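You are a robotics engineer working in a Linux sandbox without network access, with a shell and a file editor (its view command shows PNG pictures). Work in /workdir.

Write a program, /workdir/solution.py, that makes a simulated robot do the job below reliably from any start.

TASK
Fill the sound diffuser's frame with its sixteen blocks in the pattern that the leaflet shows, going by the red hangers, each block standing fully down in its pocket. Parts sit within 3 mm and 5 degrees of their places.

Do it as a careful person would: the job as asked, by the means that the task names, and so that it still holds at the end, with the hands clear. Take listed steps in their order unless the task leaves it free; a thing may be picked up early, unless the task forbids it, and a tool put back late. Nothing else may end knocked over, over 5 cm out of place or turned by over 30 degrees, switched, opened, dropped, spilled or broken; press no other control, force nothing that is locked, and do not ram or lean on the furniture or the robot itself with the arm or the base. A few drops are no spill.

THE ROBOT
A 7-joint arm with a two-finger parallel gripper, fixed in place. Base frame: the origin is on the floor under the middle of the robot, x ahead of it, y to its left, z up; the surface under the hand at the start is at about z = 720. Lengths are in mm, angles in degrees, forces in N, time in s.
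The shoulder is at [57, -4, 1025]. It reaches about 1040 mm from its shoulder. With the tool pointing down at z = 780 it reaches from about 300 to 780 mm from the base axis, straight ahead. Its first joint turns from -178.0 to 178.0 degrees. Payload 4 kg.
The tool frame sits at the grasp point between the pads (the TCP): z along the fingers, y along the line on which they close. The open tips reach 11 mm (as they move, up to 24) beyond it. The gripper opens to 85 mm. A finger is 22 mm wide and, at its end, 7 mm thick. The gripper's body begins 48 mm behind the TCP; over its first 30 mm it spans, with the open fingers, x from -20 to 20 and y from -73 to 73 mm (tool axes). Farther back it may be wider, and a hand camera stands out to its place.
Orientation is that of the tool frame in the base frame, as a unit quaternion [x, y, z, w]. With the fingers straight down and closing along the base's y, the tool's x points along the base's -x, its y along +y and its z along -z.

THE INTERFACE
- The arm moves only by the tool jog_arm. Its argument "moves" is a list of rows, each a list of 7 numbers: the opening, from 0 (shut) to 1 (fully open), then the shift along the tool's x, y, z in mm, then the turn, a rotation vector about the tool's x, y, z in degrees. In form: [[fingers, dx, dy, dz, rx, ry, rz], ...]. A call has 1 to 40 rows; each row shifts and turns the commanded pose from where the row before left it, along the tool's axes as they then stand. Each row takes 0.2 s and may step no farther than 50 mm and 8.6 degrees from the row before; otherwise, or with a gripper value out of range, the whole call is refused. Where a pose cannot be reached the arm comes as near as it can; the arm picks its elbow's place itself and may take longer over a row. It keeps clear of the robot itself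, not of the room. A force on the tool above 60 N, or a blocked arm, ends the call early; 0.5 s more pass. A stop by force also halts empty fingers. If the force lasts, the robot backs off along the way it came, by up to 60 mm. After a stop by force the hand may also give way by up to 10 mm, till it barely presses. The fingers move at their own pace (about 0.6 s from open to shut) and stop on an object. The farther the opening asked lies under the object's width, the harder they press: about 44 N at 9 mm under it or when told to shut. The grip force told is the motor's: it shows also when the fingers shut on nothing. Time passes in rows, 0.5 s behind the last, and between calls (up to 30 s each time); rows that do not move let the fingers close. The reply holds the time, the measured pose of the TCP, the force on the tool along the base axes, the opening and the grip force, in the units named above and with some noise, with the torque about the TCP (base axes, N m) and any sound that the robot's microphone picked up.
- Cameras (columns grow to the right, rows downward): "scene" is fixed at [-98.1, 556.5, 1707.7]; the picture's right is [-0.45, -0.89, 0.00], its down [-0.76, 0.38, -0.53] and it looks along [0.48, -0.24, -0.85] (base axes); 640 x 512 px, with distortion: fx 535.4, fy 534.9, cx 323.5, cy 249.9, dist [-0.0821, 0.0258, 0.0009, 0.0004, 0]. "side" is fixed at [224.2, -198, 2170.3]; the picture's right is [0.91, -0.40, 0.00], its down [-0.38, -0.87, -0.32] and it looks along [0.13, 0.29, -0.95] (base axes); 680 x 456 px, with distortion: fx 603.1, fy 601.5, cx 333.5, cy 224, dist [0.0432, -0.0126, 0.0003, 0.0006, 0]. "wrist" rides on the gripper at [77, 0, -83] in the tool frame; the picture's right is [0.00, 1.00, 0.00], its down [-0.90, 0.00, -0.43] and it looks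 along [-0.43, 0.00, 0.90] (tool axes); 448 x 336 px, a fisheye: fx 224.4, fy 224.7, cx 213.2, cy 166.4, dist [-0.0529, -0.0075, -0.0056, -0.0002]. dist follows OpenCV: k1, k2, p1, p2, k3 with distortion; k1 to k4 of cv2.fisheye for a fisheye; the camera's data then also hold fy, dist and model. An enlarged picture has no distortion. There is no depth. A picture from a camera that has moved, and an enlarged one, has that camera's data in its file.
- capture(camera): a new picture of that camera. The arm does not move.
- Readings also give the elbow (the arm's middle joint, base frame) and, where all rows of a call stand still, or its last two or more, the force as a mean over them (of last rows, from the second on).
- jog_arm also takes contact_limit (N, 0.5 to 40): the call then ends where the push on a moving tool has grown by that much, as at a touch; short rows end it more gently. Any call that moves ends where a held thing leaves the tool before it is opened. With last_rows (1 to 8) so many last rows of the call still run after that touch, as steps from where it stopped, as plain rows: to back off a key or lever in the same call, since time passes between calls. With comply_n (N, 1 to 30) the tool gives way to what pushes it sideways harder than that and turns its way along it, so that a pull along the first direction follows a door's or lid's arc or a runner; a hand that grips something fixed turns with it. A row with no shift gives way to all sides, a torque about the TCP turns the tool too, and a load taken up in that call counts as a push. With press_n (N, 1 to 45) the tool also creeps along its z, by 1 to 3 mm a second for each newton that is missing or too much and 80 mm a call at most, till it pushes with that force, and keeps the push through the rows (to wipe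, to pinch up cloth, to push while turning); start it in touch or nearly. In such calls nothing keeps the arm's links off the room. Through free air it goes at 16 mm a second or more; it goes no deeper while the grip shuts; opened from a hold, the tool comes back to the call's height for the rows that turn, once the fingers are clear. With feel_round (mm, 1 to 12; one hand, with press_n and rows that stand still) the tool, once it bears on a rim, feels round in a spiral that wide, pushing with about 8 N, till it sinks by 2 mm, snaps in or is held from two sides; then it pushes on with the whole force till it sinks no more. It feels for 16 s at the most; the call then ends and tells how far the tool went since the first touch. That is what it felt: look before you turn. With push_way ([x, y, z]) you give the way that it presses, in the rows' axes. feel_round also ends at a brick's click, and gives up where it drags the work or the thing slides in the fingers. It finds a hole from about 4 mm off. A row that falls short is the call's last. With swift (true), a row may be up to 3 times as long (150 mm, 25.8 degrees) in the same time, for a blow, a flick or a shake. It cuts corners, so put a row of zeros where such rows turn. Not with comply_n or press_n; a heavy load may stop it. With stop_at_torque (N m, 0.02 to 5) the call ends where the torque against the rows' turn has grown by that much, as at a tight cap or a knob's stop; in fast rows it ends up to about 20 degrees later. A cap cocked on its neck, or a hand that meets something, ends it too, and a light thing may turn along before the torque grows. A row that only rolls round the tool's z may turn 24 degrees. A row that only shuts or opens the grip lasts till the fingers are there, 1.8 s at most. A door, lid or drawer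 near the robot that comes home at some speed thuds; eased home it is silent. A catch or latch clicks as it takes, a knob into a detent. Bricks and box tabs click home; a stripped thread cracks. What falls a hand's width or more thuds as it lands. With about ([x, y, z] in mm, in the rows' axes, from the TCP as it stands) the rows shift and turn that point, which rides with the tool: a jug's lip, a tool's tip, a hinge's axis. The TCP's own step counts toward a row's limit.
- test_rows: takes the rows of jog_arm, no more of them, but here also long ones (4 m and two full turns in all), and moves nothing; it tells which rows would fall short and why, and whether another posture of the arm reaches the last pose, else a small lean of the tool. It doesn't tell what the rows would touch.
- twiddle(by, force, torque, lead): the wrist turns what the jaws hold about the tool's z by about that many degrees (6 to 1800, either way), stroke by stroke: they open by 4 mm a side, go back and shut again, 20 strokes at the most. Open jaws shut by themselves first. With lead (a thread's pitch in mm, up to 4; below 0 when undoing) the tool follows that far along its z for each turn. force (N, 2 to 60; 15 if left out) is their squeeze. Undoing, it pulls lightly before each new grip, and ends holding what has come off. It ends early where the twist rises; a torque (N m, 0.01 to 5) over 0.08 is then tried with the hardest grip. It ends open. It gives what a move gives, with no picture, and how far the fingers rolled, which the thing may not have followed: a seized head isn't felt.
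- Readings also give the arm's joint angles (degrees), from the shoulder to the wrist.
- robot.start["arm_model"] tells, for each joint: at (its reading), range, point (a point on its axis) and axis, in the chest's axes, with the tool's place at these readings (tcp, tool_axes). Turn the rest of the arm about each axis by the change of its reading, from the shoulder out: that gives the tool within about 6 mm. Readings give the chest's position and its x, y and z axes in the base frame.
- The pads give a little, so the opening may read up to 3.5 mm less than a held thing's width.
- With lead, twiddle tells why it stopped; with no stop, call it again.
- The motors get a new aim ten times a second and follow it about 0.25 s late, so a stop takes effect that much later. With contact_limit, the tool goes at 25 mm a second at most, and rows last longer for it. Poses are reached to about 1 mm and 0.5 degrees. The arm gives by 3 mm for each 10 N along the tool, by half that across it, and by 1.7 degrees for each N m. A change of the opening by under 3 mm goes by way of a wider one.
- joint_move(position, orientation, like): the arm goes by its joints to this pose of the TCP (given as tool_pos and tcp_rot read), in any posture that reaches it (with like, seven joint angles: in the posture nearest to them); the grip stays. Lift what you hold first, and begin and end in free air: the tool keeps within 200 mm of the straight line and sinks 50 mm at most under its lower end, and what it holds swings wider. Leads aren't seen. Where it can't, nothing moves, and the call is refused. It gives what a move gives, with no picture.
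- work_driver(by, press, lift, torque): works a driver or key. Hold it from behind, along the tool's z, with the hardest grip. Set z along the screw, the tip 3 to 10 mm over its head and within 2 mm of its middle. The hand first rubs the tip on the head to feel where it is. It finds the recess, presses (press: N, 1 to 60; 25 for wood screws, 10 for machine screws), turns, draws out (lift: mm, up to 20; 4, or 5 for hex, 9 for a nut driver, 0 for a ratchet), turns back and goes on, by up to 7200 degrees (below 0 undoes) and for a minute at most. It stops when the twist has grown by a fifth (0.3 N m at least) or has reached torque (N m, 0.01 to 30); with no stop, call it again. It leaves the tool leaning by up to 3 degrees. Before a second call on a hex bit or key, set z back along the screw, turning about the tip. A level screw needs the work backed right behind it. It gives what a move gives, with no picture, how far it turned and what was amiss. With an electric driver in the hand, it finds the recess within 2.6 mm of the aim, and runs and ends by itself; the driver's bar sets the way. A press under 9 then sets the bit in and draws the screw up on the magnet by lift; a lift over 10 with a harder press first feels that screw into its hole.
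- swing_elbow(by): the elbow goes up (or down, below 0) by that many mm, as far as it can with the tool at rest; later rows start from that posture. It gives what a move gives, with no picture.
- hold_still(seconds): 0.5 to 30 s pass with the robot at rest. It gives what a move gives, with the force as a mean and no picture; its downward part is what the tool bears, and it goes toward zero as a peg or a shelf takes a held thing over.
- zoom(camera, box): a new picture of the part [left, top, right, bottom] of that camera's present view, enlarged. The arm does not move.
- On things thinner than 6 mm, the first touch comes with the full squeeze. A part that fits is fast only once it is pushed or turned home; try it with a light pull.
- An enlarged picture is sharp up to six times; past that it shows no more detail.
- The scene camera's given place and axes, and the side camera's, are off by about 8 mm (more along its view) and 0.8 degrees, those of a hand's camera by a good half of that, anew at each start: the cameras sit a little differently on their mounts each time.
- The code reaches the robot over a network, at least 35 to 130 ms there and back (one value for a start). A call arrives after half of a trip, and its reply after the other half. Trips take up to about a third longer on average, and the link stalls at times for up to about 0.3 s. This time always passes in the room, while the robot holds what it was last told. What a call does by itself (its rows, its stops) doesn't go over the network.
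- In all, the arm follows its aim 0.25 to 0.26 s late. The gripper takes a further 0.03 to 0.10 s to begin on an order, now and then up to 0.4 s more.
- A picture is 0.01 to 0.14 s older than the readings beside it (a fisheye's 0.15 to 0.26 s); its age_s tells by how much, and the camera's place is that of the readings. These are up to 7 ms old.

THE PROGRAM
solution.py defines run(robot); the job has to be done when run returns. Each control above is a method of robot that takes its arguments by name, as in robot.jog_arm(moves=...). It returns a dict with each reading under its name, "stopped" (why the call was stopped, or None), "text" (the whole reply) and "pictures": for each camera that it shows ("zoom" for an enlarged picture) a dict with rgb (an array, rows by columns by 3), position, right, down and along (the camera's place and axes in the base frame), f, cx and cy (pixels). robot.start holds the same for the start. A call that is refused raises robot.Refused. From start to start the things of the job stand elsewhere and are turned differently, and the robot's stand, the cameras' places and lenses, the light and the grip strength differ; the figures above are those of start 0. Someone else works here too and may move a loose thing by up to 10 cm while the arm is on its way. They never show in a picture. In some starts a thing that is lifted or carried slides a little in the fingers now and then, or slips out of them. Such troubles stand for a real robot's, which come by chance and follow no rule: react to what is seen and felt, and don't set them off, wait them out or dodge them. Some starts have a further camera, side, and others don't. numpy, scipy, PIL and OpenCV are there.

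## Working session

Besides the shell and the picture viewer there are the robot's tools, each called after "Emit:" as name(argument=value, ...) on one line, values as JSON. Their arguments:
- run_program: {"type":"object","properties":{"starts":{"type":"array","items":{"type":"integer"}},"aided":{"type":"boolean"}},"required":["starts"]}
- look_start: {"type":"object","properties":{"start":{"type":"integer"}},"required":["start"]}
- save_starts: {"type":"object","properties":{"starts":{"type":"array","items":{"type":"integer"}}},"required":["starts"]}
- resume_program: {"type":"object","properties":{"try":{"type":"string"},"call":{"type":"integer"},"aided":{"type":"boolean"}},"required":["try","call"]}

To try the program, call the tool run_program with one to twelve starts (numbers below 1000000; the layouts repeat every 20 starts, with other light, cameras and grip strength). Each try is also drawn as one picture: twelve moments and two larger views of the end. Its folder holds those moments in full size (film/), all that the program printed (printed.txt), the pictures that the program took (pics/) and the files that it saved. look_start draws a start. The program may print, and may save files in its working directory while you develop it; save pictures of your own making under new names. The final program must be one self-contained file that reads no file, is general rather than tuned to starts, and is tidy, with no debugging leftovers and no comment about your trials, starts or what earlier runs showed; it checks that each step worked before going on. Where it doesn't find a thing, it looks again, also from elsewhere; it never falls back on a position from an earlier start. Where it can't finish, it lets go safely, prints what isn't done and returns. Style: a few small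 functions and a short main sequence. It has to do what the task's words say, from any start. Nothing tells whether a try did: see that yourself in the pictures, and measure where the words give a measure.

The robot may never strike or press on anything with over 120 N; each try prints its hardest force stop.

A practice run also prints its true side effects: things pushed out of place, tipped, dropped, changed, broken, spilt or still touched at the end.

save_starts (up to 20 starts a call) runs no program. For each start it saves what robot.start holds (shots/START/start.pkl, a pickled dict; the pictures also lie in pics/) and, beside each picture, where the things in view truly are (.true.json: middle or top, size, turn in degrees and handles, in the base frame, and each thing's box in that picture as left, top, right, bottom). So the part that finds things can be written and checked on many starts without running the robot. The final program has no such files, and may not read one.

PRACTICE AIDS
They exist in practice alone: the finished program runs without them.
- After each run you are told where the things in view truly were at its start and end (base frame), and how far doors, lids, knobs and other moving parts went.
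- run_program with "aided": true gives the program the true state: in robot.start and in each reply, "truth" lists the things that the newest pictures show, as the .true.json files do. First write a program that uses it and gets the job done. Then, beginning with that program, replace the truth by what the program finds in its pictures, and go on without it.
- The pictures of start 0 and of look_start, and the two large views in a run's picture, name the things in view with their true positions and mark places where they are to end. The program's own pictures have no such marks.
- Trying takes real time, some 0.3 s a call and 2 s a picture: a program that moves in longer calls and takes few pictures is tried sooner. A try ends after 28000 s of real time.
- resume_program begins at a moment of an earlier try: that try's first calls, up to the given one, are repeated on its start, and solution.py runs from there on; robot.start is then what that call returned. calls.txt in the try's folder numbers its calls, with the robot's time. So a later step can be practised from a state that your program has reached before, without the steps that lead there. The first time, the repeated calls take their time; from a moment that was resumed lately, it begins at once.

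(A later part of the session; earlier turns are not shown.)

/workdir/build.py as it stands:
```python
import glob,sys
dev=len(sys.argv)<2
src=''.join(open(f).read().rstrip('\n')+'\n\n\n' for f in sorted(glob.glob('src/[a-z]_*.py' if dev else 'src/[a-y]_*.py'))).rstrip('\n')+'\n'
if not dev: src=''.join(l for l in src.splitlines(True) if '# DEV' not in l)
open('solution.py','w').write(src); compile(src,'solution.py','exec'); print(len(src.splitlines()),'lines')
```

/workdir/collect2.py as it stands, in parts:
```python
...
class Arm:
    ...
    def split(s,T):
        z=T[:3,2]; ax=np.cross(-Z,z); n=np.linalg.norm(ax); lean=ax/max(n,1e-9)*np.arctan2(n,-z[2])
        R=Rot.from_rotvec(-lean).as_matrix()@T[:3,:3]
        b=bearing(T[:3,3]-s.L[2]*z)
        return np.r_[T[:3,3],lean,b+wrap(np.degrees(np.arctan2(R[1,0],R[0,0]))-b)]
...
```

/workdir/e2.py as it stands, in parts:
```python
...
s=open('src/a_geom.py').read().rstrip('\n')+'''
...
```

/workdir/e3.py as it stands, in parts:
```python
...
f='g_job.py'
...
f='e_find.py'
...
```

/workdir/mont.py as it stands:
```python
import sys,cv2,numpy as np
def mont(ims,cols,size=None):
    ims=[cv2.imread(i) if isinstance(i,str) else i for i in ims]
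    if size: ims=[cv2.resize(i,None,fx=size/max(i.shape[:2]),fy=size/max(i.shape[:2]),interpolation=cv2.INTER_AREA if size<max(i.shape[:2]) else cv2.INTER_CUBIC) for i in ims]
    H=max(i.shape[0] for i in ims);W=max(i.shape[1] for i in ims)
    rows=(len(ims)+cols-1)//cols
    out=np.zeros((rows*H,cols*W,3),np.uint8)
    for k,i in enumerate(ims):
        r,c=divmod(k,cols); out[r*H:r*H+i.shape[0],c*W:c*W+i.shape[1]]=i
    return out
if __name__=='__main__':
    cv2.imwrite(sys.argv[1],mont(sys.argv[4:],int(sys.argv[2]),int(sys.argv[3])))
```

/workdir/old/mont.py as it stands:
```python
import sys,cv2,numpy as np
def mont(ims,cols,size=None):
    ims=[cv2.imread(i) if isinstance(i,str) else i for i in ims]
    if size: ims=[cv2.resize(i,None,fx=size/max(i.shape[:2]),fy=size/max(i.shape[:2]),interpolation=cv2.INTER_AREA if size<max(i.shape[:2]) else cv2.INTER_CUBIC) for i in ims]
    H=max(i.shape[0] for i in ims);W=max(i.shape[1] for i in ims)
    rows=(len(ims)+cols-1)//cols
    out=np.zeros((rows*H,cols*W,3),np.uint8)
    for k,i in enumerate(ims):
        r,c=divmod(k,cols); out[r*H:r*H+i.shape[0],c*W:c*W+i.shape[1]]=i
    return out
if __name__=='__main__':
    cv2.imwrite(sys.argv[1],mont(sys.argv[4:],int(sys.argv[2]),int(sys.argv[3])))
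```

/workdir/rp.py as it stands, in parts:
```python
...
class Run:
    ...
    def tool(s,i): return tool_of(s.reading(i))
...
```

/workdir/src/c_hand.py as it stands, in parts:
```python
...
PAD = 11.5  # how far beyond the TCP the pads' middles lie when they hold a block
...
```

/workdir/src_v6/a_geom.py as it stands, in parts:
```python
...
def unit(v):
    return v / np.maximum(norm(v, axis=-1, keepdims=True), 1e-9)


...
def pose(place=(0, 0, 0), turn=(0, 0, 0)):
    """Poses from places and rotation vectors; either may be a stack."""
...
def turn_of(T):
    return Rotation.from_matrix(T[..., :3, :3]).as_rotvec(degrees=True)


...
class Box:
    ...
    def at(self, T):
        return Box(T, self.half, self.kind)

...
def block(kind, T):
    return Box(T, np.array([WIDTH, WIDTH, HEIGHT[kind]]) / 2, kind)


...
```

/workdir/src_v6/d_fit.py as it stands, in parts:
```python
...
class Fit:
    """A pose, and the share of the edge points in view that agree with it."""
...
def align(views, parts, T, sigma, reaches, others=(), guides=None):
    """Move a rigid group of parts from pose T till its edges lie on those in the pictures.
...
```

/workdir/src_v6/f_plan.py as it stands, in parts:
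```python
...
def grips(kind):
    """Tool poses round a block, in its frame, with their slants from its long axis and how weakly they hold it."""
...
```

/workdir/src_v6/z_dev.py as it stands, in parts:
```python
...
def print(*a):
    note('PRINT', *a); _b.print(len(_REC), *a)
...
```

```bash
cd /workdir; for f in t33.py t34.py t35.py rp.py; do echo "== $f"; cat $f; done; ls runs | tail -20; nproc
```

```text
== t33.py
from rp import *
out=[]
for d in sorted(glob.glob('runs/00[89]*')):
    R=Run(d)
    if not R.state: continue
    S=next(s for s in R.state if s['mount_error'] is not None)
    L=[l for l in R.log if len(l.split())>2]
    for j,l in enumerate(L):
        w=l.split()
        if w[2]=='take': kind=w[3]
        if w[2]=='grip': miss=np.array([float(x) for x in re.search(r'\[(.*?)\]',l).group(1).split()]); first=True
        if w[2]=='held':
            if first and L[j-1].split()[2]=='track':
                i=int(w[0])-1
                nxt=next((x for x in L[j+1:] if x.split()[2] in('insert','set','PRINT','held')),'')
                a=[float(x) for x in re.findall(r'-?\d+\.?\d*',l.split('held')[1])]
                stop=[float(x) for x in re.search(r'\[(.*?)\]',nxt).group(1).split()] if ' insert ' in nxt else None
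                p=dict(list(R.rec[i][2]['pictures'].values())[0])
                out.append(dict(run=d[5:],i=i,kind=kind,miss=miss,old=a,stop=stop,pic=p,tool=R.tool(i),mount=R.mount,width=R.reading(i)['gripper_width'],tint=S['tint'],err=S['mount_error']))
            first=False
pickle.dump(out,open('heldset.pkl','wb')); print(len(out))
== t34.py
from rp import *
import rp,time
H=pickle.load(open('heldset.pkl','rb'))
MODE=dict(w=0,dead=0)
src=open('src/d_fit.py').read()
src=src.replace("rows = apply(inv(box.T), view.eye), [np.zeros((0, 9))]","rows = apply(inv(box.T), view.eye), [np.zeros((0, 10))]")
src=src.replace("not (outline_only or blurred)","not (outline_only or blurred and not MODE['w'])")
src=src.replace("np.tile(ways.ravel(), (count, 1))","np.tile([*ways.ravel(), facing == 2 and blurred], (count, 1))")
src=src.replace("    planes = unit(np.cross(along, points + shift","    shift = np.sign(shift) * np.maximum(abs(shift) - MODE['dead'] * edges[:, 9], 0)\n    scale = scale * np.where(edges[:, 9], MODE['w'], 1)\n    planes = unit(np.cross(along, points + shift")
exec(src)
def one(h,full):
    p=dict(h['pic']); p['rgb']=cv2.imdecode(p['rgb'],1); tool=h['tool']
    view=View(p,tool@h['mount'],placed(tool,finger_boxes(h['width']))).develop(h['tint'],h['err'])
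    held=block(h['kind'],pose(h['miss'])@inv(grips(h['kind'])[0][0]))
    pads = pose(Z * (tip_reach(WIDTH) - 11))
    downhill = unit(tool[2, :3] * [-1, 0, -1])
    guesses = [tool @ pads @ pose(downhill * slide) for slide in (0, 5, 10, 15)]
    guesses += nearby_poses(guesses[1], [4, 0, 5, 0, 12, 0], full)[1:]
    res=[]
    for T in guesses:
        fit=align([view], placed(inv(pads), [held]), T, [3, 0.5, 3, 0.3, 4, 0.3], (4, 2.5, 1.5))
        m=inv(tool)@fit.T@inv(pads); res.append([*m[:3,3],*turn_of(m),fit.support])
    return np.array(res)
sel=[h for h in H if h['kind']=='cream']+[h for h in H if h['kind']!='cream'][::3]
for w,dead in ((0,0),(0.3,0),(0.3,0.85),(1,0.85)):
    MODE.update(w=w,dead=dead); t=time.time(); rows={}
    for h in sel:
        res=one(h,20 if h['kind']=='cream' else 1)
        sc=res[:,6]-0.01*abs(res[:,0])-0.01*abs(res[:,4])-0.02*np.maximum(-res[:,2],0)
        b=res[sc.argmax()]; 
        ez=b[2]-(h['old'][2]-h['stop'][2]) if h['stop'] and abs(h['stop'][2])<6 else np.nan
        riv=[r[6] for r in res if norm(r[:3]-b[:3])>2.5]
        rows.setdefault(h['kind']=='cream',[]).append([b[0],b[1],ez,b[4],b[6],max(riv+[0]),b[6]-max(riv+[0])])
        if abs(ez+0.5)>1.5 or abs(b[4])>2.5: print('   ',h['run'],h['i'],h['kind'],b.round(1),round(ez,1))
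    for k,A in rows.items():
        A=np.array(A); print(w,dead,k,len(A),np.nanmean(A,0).round(2),np.nanstd(A,0).round(2),np.nanmin(A,0)[4:].round(2),round(time.time()-t))
== t35.py
from rp import *
H=pickle.load(open('heldset.pkl','rb')); ims=[]
for h in H:
    if (h['run'],h['i']) in (('009_start52',47),('009_start53',48),('009_start55',47),('009_start40',88)):
        p=dict(h['pic']); p['rgb']=cv2.imdecode(p['rgb'],1); tool=h['tool']
        view=View(p,tool@h['mount'],placed(tool,finger_boxes(h['width']))).develop(h['tint'],h['err'])
        held=block(h['kind'],pose(h['miss'])@inv(grips(h['kind'])[0][0]))
        im=np.clip((bgr(view)/255.)**0.7*255,0,255).astype(np.uint8)
        e=visible_edges(held.at(tool@held.T),view,False)
        for q in view.project(e[:,:3]): cv2.circle(im,tuple(q.round().astype(int)),2,(0,0,255),-1)
        ims.append(im[:480]); print(h['old'],h['stop'])
cv2.imwrite('pics/t35.png',mont(ims,2))
== rp.py
import pickle,glob,sys,re
def note(*a): print(*a)
exec(''.join(open(f).read() for f in sorted(glob.glob('src/[a-y]_*.py'))))
from mont import mont
def tool_of(r):
    T=pose(r['tool_pos']); T[:3,:3]=Rotation.from_quat(r['tcp_rot']).as_matrix(); return T
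class Run:
    def __init__(s,d):
        s.d=d if d.startswith('runs') else glob.glob('runs/'+d+'*')[0]
        s.start,s.rec=pickle.load(open(s.d+'/rec.pkl','rb'))
        s.mount=inv(tool_of(s.start))@camera_pose(s.start["pictures"]["wrist"]); s.log=open(s.d+'/log.txt').read().splitlines()
        try: s.state=pickle.load(open(s.d+'/state.pkl','rb'))
        except FileNotFoundError: s.state=None
    def pic(s,i):
        p=dict(list(s.rec[i][2]['pictures'].values())[0]); p['rgb']=cv2.imdecode(p['rgb'],1); return p
    def reading(s,i):
        while i>=0 and (isinstance(s.rec[i][2],str) or 'tool_pos' not in s.rec[i][2]): i-=1
        return s.rec[i][2] if i>=0 else s.start
    def tool(s,i): return tool_of(s.reading(i))
    def view(s,i,tint=None,err=np.eye(4)):
        r=s.reading(i); v=View(s.pic(i),tool_of(r)@s.mount,placed(tool_of(r),finger_boxes(r["gripper_width"])))
        return v if tint is None else v.develop(tint,err)
    def pics(s): return [i for i,(n,k,r) in enumerate(s.rec) if n in('zoom','capture') and not isinstance(r,str)]
def bgr(v): return np.clip(v.rgb[...,::-1],0,255).astype(np.uint8).copy()
def wire(im,v,box,col,k=1):
    c=box.corners()
    for i in range(8):
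        for j in range(i):
            if np.sum(SIGNS[i]!=SIGNS[j])==1:
                uv=(v.project(np.linspace(c[i],c[j],8))+0.5)*k-0.5
                cv2.polylines(im,[(uv*16).round().astype(np.int32)],False,col,1,cv2.LINE_AA,4)
    return im
012_start107
012_start109
012_start110
012_start111
012_start112
012_start113
012_start115
012_start119
013_start124
013_start125
013_start126
013_start128
013_start131
013_start132
013_start133
013_start134
013_start135
013_start137
013_start138
013_start139
2
```

```bash
cd /workdir; cat src/z_dev.py; cat src/d_fit.py | head -150
```

```text
# ---- development harness
import pickle as _pickle, time as _time, traceback as _tb, builtins as _b
_LOG, _REC, _NOW = [], [], [0.0]
def note(*a):
    _LOG.append('%4d %6.1f ' % (len(_REC), _NOW[0]) + ' '.join(str(x) for x in a).replace('np.float64', ''))
    if _ECHO: _b.print(_LOG[-1])
_ECHO = False
def print(*a):
    note('PRINT', *a); _b.print(len(_REC), *a)
class _Rec:
    def __init__(s, robot): s.r = robot; s.start = robot.start; s.Refused = robot.Refused
    def __getattr__(s, name):
        def call(**kw):
            try: r = getattr(s.r, name)(**kw)
            except s.Refused as e:
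                _REC.append((name, kw, str(e))); note('REFUSED', name, e); raise
            k = dict(r); _NOW[0] = r.get('time', _NOW[0])
            k['pictures'] = {c: {**p, 'rgb': cv2.imencode('.png', p['rgb'])[1]} for c, p in r.get('pictures', {}).items()}
            _REC.append((name, kw, k))
            if r.get('stopped') and 'as was asked' not in r['stopped']: note('STOP', r['stopped'])
            for line in r.get('text', '').splitlines():
                if 'sound' in line.lower() or 'thud' in line.lower(): note('SOUND', line)
            return r
        return call
_STATE, _survey = [], survey
def survey(b):
    n = len(_REC)
    before = dict(seated=set(b.seated), frame=b.frame, focus=b.focus, mount_error=b.mount_error)
    try: _survey(b)
    finally:
        _STATE.append(dict(first=n, last=len(_REC), before=before, loose=[(x.kind, x.T) for x in b.loose], seated=set(b.seated),
                           **{k: getattr(b, k) for k in 'tint mount_error bare leaflet frame plan bearing'.split()}))
_run = run
def run(robot):
    t0 = _time.time()
    try: _run(_Rec(robot))
    except Exception:
        note(_tb.format_exc()); _b.print(_tb.format_exc()[-600:])
    finally:
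        _pickle.dump((robot.start, _REC), open('rec.pkl', 'wb')); _pickle.dump(_STATE, open('state.pkl', 'wb')); open('log.txt', 'w').write('\n'.join(_LOG) + '\n')
        _b.print('real', round(_time.time() - t0), 'cpu', round(_time.process_time()), 'robot', _NOW[0])
_DROPS = 0
_track, _COUNT, _RNG, _WHEN = track_frame, [0], [], []
def track_frame(b):
    if not _RNG:
        _RNG.append(np.random.default_rng(int(b.robot.start['pictures']['wrist']['rgb'].sum())))
        _WHEN.extend(_RNG[0].choice(16, _DROPS, replace=False))
    if len(b.seated) in _WHEN:
        _WHEN.remove(len(b.seated)); arm = b.arm
        goal = arm.tool.copy(); goal[:2, 3] = b.frame[:2, 3] + _RNG[0].uniform(-90, 90, 2)
        arm.move(arm.line(arm.tool, goal)); note('INJECT', arm.held.kind, apply(inv(b.frame), (arm.tool @ arm.held.T)[:3, 3]).round())
        arm.set_fingers(50); arm.move(arm.line(arm.tool, pose(Z * 40) @ arm.tool)); arm.set_fingers(0)
        raise Trouble('TEST DROP')
    _track(b)
# ---------------------------------------------------------------- fitting boxes to pictures

def evidence(view, kind):
    """For each pixel, how far it speaks for (1) or against (-1) a thing of this kind."""
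    maps, light = view.maps, view.maps["light"]
    if kind == "frame":
        lined = ramp(cv2.blur(abs(light - cv2.GaussianBlur(light, (0, 0), 2.5)), (13, 13)), 0.02, 0.06)
        score = ((maps["wood"] + maps["brown"]) * (1.3 * lined - 0.3) - maps["table"]
                 + 0.6 * (maps["cream"] + maps["orange"] + maps["teal"]))
    elif kind == "leaflet":
        printed = ramp(cv2.blur(ramp(abs(light - cv2.blur(light, (7, 7))), 0.04, 0.12), (25, 25)), 0.15, 0.35)
        score = maps["cream"] + 0.4 * printed - maps["table"] * (1 - printed)
    else:
        others = sum(maps[other] for other in HEIGHT if other != kind)
        score = maps[kind] - maps["table"] - maps["wood"] * ramp(light, -0.6, -0.15) - 0.25 * others
    return score * view.clear


def face_patches(half, count=5):
    """Middles, normal axes and areas of patches that tile three faces of a box."""
    steps = (np.arange(count) + 0.5) / count * 2 - 1
    face = np.array([(1.0, a, b) for a in steps for b in steps])
    axes = np.repeat([0, 1, 2], len(face))
    return np.vstack([np.roll(face, k, 1) for k in range(3)]) * half, axes, 4 * half.prod() / half[axes] / len(face)


def coverage(views, images, poses, half, count=5):
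    """For each pose of a box, the sum of the images over its silhouettes."""
    patches, axes, areas = face_patches(half, count)
    R, place, total = poses[:, :3, :3], poses[:, None, :3, 3], 0
    for view, image in zip(views, images):
        eye = (view.eye - place) @ R
        way = abs(eye) - patches
        size = areas * np.maximum(way[:, np.arange(len(axes)), axes], 0) / np.einsum("npi,npi->np", way, way) ** 1.5
        points = (patches * np.sign(eye)) @ R.transpose(0, 2, 1) + place
        total = total + np.sum(size * sample(image, view.project(points)), axis=1)
    return total


def share(views, images, box):
    """The mean of the images over what is in view of the box."""
    seen, whole = (coverage(views, maps, box.T[None], box.half, 7)[0] for maps in (images, [v.clear for v in views]))
    return seen / (whole + 1e-9)


def climb(score, poses, spread, rounds=12, keep=12, brood=10):
    """The best pose that a shrinking random search finds, starting from the given ones."""
    random = np.random.default_rng(len(poses))
    for shrink in np.geomspace(1, 0.08, rounds):
        best = poses[np.argsort(-score(poses))[:keep]]
        steps = random.normal(size=(keep * brood, 6)) * spread * shrink
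        poses = np.concatenate([best, nudged(np.repeat(best, brood, 0), steps)])
    return poses[score(poses).argmax()]


def visible_edges(box, view, outline_only):
    """Points on the edges that face the camera, with their directions and outward normals.

    A block's ends are chamfered; from close by, a chamfer between two faces shows no single line and is left out.
    """
    eye, rows = apply(inv(box.T), view.eye), [np.zeros((0, 9))]
    for k, s, t in itertools.product(range(3), (-1, 1), (-1, 1)):
        along, *sides = np.roll(np.eye(3), -k, 0) * [[1], [s], [t]]
        chamfer, corner = CHAMFER * (box.kind in HEIGHT and k < 2), sum(sides) * box.half
        facing, count = sum((eye - corner) @ side > 0 for side in sides), int(box.half[k] / 2 - 1) + 1
        blurred = chamfer * view.focal[0] > 3.5 * norm(eye - corner)
        if count > 1 and (facing == 1 or facing == 2 and not (outline_only or blurred)):
            normal = unit(np.cross(along, corner - eye))
            normal *= np.sign(normal @ sum(sides) + 1e-9)
            lines = corner - chamfer * np.array(sides)
            middle = lines.mean(0) if facing == 2 else lines[np.argmax(lines @ normal)]
            points = middle + np.outer(np.linspace(-1, 1, count), along) * (box.half[k] - 3)
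            ways = np.array([along, normal]) @ box.T[:3, :3].T
            rows.append(np.hstack([apply(box.T, points), np.tile(ways.ravel(), (count, 1))]))
    return np.vstack(rows)


def shown_edges(view, boxes, others, outline_only):
    """The visible edges of the boxes, without the stretches that they or the others hide."""
    rows = []
    for box in boxes:
        edges = visible_edges(box, view, outline_only)
        shown = view.sees(edges[:, :3])
        for other in itertools.chain(boxes, others):
            if other is not box:
                shown &= ~other.hides(view.eye, edges[:, :3] + 0.2 * unit(view.eye - edges[:, :3]))
        rows.append(edges[shown])
    return np.split(np.vstack(rows), 3, axis=1)


def nearest_peaks(slope, offsets):
    """For each row of slopes, the offset of a strong peak near the middle, and whether there is one."""
    inner, step = slope[:, 1:-1], offsets[1] - offsets[0]
    peaks = (inner >= slope[:, :-2]) & (inner > slope[:, 2:]) & (inner > 0.06)
    best = (peaks * np.sqrt(abs(inner)) * np.exp(-(offsets[1:-1] / offsets[-1]) ** 2)).argmax(1) + 1
    low, mid, high = (slope[np.arange(len(best)), best + k] for k in (-1, 0, 1))
    between = np.clip(0.5 * (low - high) / np.minimum(low - 2 * mid + high, -1e-6), -1, 1)
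    return offsets[best] + step * between, peaks.any(1)


def match_edges(view, boxes, others, reach, guide=None):
    """Look up to reach mm to either side of the boxes' visible edges for their lines in the picture.

    With a guide image, only outlines where the guide falls off outwards count. Returns the points, the
    normals of the planes through the eye that they were seen in (in pixels per mm), and which were found.
    """
    points, along, normal = shown_edges(view, boxes, others, guide is not None)
    if not len(points):
        return points, normal, np.zeros(0, bool)
    scale = norm(view.project(points + normal) - view.project(points), axis=1)
    reach = max(reach, 2.0 / np.median(scale))
    offsets = np.linspace(-reach, reach, 2 * min(int(reach * np.median(scale) * 2), 50) + 1)
    across = points[:, None] + offsets[:, None] * normal[:, None]
    profile = np.mean([sample(view.rgb if guide is None else guide, view.project(across + slide * along[:, None]))
                       for slide in (-1.2, 0, 1.2)], axis=0)
    change = np.gradient(profile, offsets[1] - offsets[0], axis=1)
    slope = 2 * norm(change, axis=2) / (profile.mean((1, 2))[:, None] + 30) if guide is None else -change
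    shift, found = nearest_peaks(slope / scale[:, None], offsets)
    planes = unit(np.cross(along, points + shift[:, None] * normal - view.eye))
    return points, planes * scale[:, None], found


def robust_step(misses, sigma, width):
    """The step that makes the misses small; sigma tells how large each of its numbers may be expected to be."""
    def residuals(x):
        return np.concatenate([misses(x * sigma), x])
    return least_squares(residuals, np.zeros(len(sigma)), loss="cauchy", f_scale=width, max_nfev=12).x * sigma


@dataclass
class Fit:
    """A pose, and the share of the edge points in view that agree with it."""
    T: np.ndarray
    support: float


def best_fit(fits, enough=0.75):
    """The first of the fits that has enough support, else the best of them."""
    best = Fit(None, -1.0)
    for fit in fits:
        best = max(best, fit, key=lambda f: f.support)
        if best.support > enough:
            break
    return best


def align(views, parts, T, sigma, reaches, others=(), guides=None):
    """Move a rigid group of parts from pose T till its edges lie on those in the pictures.

    sigma bounds the shifts along and the turns about the group's axes.
```

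```bash
cd /workdir; cat > t55.py <<'E'
from rp import *
import time
def fitheld(view,tool,held,rng):
    pads=tool@pose(Z*PAD)
    part, downhill = held.at(pose(-Z * PAD) @ held.T), unit(tool[2, :3] * [-1, 0, -1])
    def fit_from(guess):
        fit = align([view], [part], pads @ guess, [3, 0.5, 3, 0.3, 4, 0.3], (4, 2.5, 1.5))
        moved = inv(pads) @ fit.T
        astray = moved[:3, 3] - downhill * max(moved[:3, 3] @ downhill, 0)
        return Fit(moved, fit.support - 0.015 * norm(astray) - 0.01 * norm(turn_of(moved)))
    slides = [pose(downhill * slide) for slide in rng]
    return [fit_from(s) for s in slides]
n=0;t=time.time(); marg=[]
for d in sorted(glob.glob('runs/013*'))[int(sys.argv[1])::2]:
    R=Run(d)
    S=next(s for s in R.state if s['mount_error'] is not None)
    L=[l for l in R.log if len(l.split())>2]
    for j,l in enumerate(L):
        w=l.split()
        if w[2]=='take': kind=w[3]
        if w[2]=='grip': miss=np.array([float(x) for x in re.search(r'\[(.*?)\]',l[l.index('tilt'):].split(']',1)[1]).group(1).split()]) if l.split('tilt')[1].strip().startswith('[') else np.array([float(x) for x in re.search(r'\[(.*?)\]',l).group(1).split()]); first=True
        if w[2]=='held':
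            if first and L[j-1].split()[2]=='track':
                i=int(w[0])-1
                view=R.view(i,S['tint'],S['mount_error']); tool=R.tool(i)
                held=block(kind,pose(miss)@inv(grips(kind)[0][0]))
                F=fitheld(view,tool,held,range(0,40,5))
                a=max(F[:4],key=lambda f:f.support); b=max(F,key=lambda f:f.support)
                riv=max([f.support for f in F[4:] if norm(f.T[:3,3]-a.T[:3,3])>2.5]+[0]); marg.append(a.support-riv)
                n+=1
                if a.support-riv<0.15: print(d,i,kind,a.T[:3,3].round(1),round(a.support,2),b.T[:3,3].round(1),round(b.support,2),round(riv,2),l.split('held')[1])
            first=False
print(n,np.percentile(marg,[0,5,50]).round(2),time.time()-t)
E
grep -m3 ' grip ' runs/013_start124/log.txt; (python t55.py 0 > a.txt 2>&1 &  python t55.py 1 > b.txt 2>&1; wait); cat a.txt b.txt
```

```text
  54  114.1 grip 40.0 tilt [0.] 58.0 [ 0.4  0.  -0.6] [-0.2, -0.4, -0.5] [-19.6, 41.2, -27.4, 120.8, 41.5, 27.7, 12.3]
  74  151.2 grip 40.2 tilt [0.] 58.0 [ 0.1  0.  -0.6] [-1.0, 0.2, -0.4] [-64.1, 52.9, 6.4, 79.7, -7.1, 47.8, -33.4]
  91  184.5 grip 39.7 tilt [0.] 58.0 [-0.3  0.   0.4] [0.2, 0.2, 0.5] [-64.1, 55.9, -16.7, 73.1, 16.6, 53.7, 39.1]
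96 [0.17 0.22 0.37] 27.985841751098633
runs/013_start134 281 teal [-0.1  0.5  9.3] 0.99 [-0.1  0.5  9.3] 0.99 0.85  [-0.1  0.5  9.3] [ 0.  -0.3 -0.2] 0.99
98 [0.14 0.27 0.41] 30.062997579574585
```

```bash
cd /workdir; python build.py; cat chk.py | head -40
```

```text
1636 lines
import pickle,glob,sys,numpy as np
PL=['tcbo','obct','botc','ctob']; K=dict(low='c',short='o',medium='t',tall='b'); H=dict(c=30,o=55,t=80,b=105)
def check(frame,yaw,blocks):
    a=np.radians(yaw); R=np.array([[np.cos(a),-np.sin(a)],[np.sin(a),np.cos(a)]]); mid=np.array(frame[:2])+R@[0,11]
    bad=[];cells=set();worst=0
    for k,c,y in blocks:
        p=R.T@(np.array(c[:2])-mid); cell=tuple(np.round(p/45+1.5).astype(int)); off=np.linalg.norm(p-(np.array(cell)-1.5)*45)
        dz=c[2]-740-H[k]/2; dy=0 if y is None else (y-yaw+45)%90-45; worst=max(worst,off)
        if not(0<=min(cell) and max(cell)<4) or PL[cell[1]][cell[0]]!=k or off>3 or abs(dz)>1.2 or abs(dy)>4 or cell in cells: bad.append((k,c,cell,round(off,1),dz,dy))
        cells.add(cell)
    left=[PL[r][c] for c in range(4) for r in range(4) if (c,r) not in cells]
    return f'{len(blocks)} listed, worst {worst:.1f} mm, unlisted cells {left}', 'OK' if not bad else bad
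if __name__=='__main__':
  for d in sorted(glob.glob('runs/'+sys.argv[1]+'*')):
    st,rec=pickle.load(open(d+'/rec.pkl','rb')); tr=[r['truth'] for n,k,r in rec if not isinstance(r,str) and r.get('truth')]
    if not tr: print(d,'no truth'); continue
    t=max(tr[-12:][::-1],key=len); f=next(x for x in t if 'frame' in x['name']); f0=next(x for x in st['truth'] if 'frame' in x['name'])
    print(d[5:],*check(f['centre'],f['yaw'],[(K[x['name'].split()[0]],x['centre'],x['yaw']) for x in t if 'block' in x['name']]),'frame moved',np.subtract(f['centre'],f0['centre'])[:2],f['yaw']-f0['yaw'])
```

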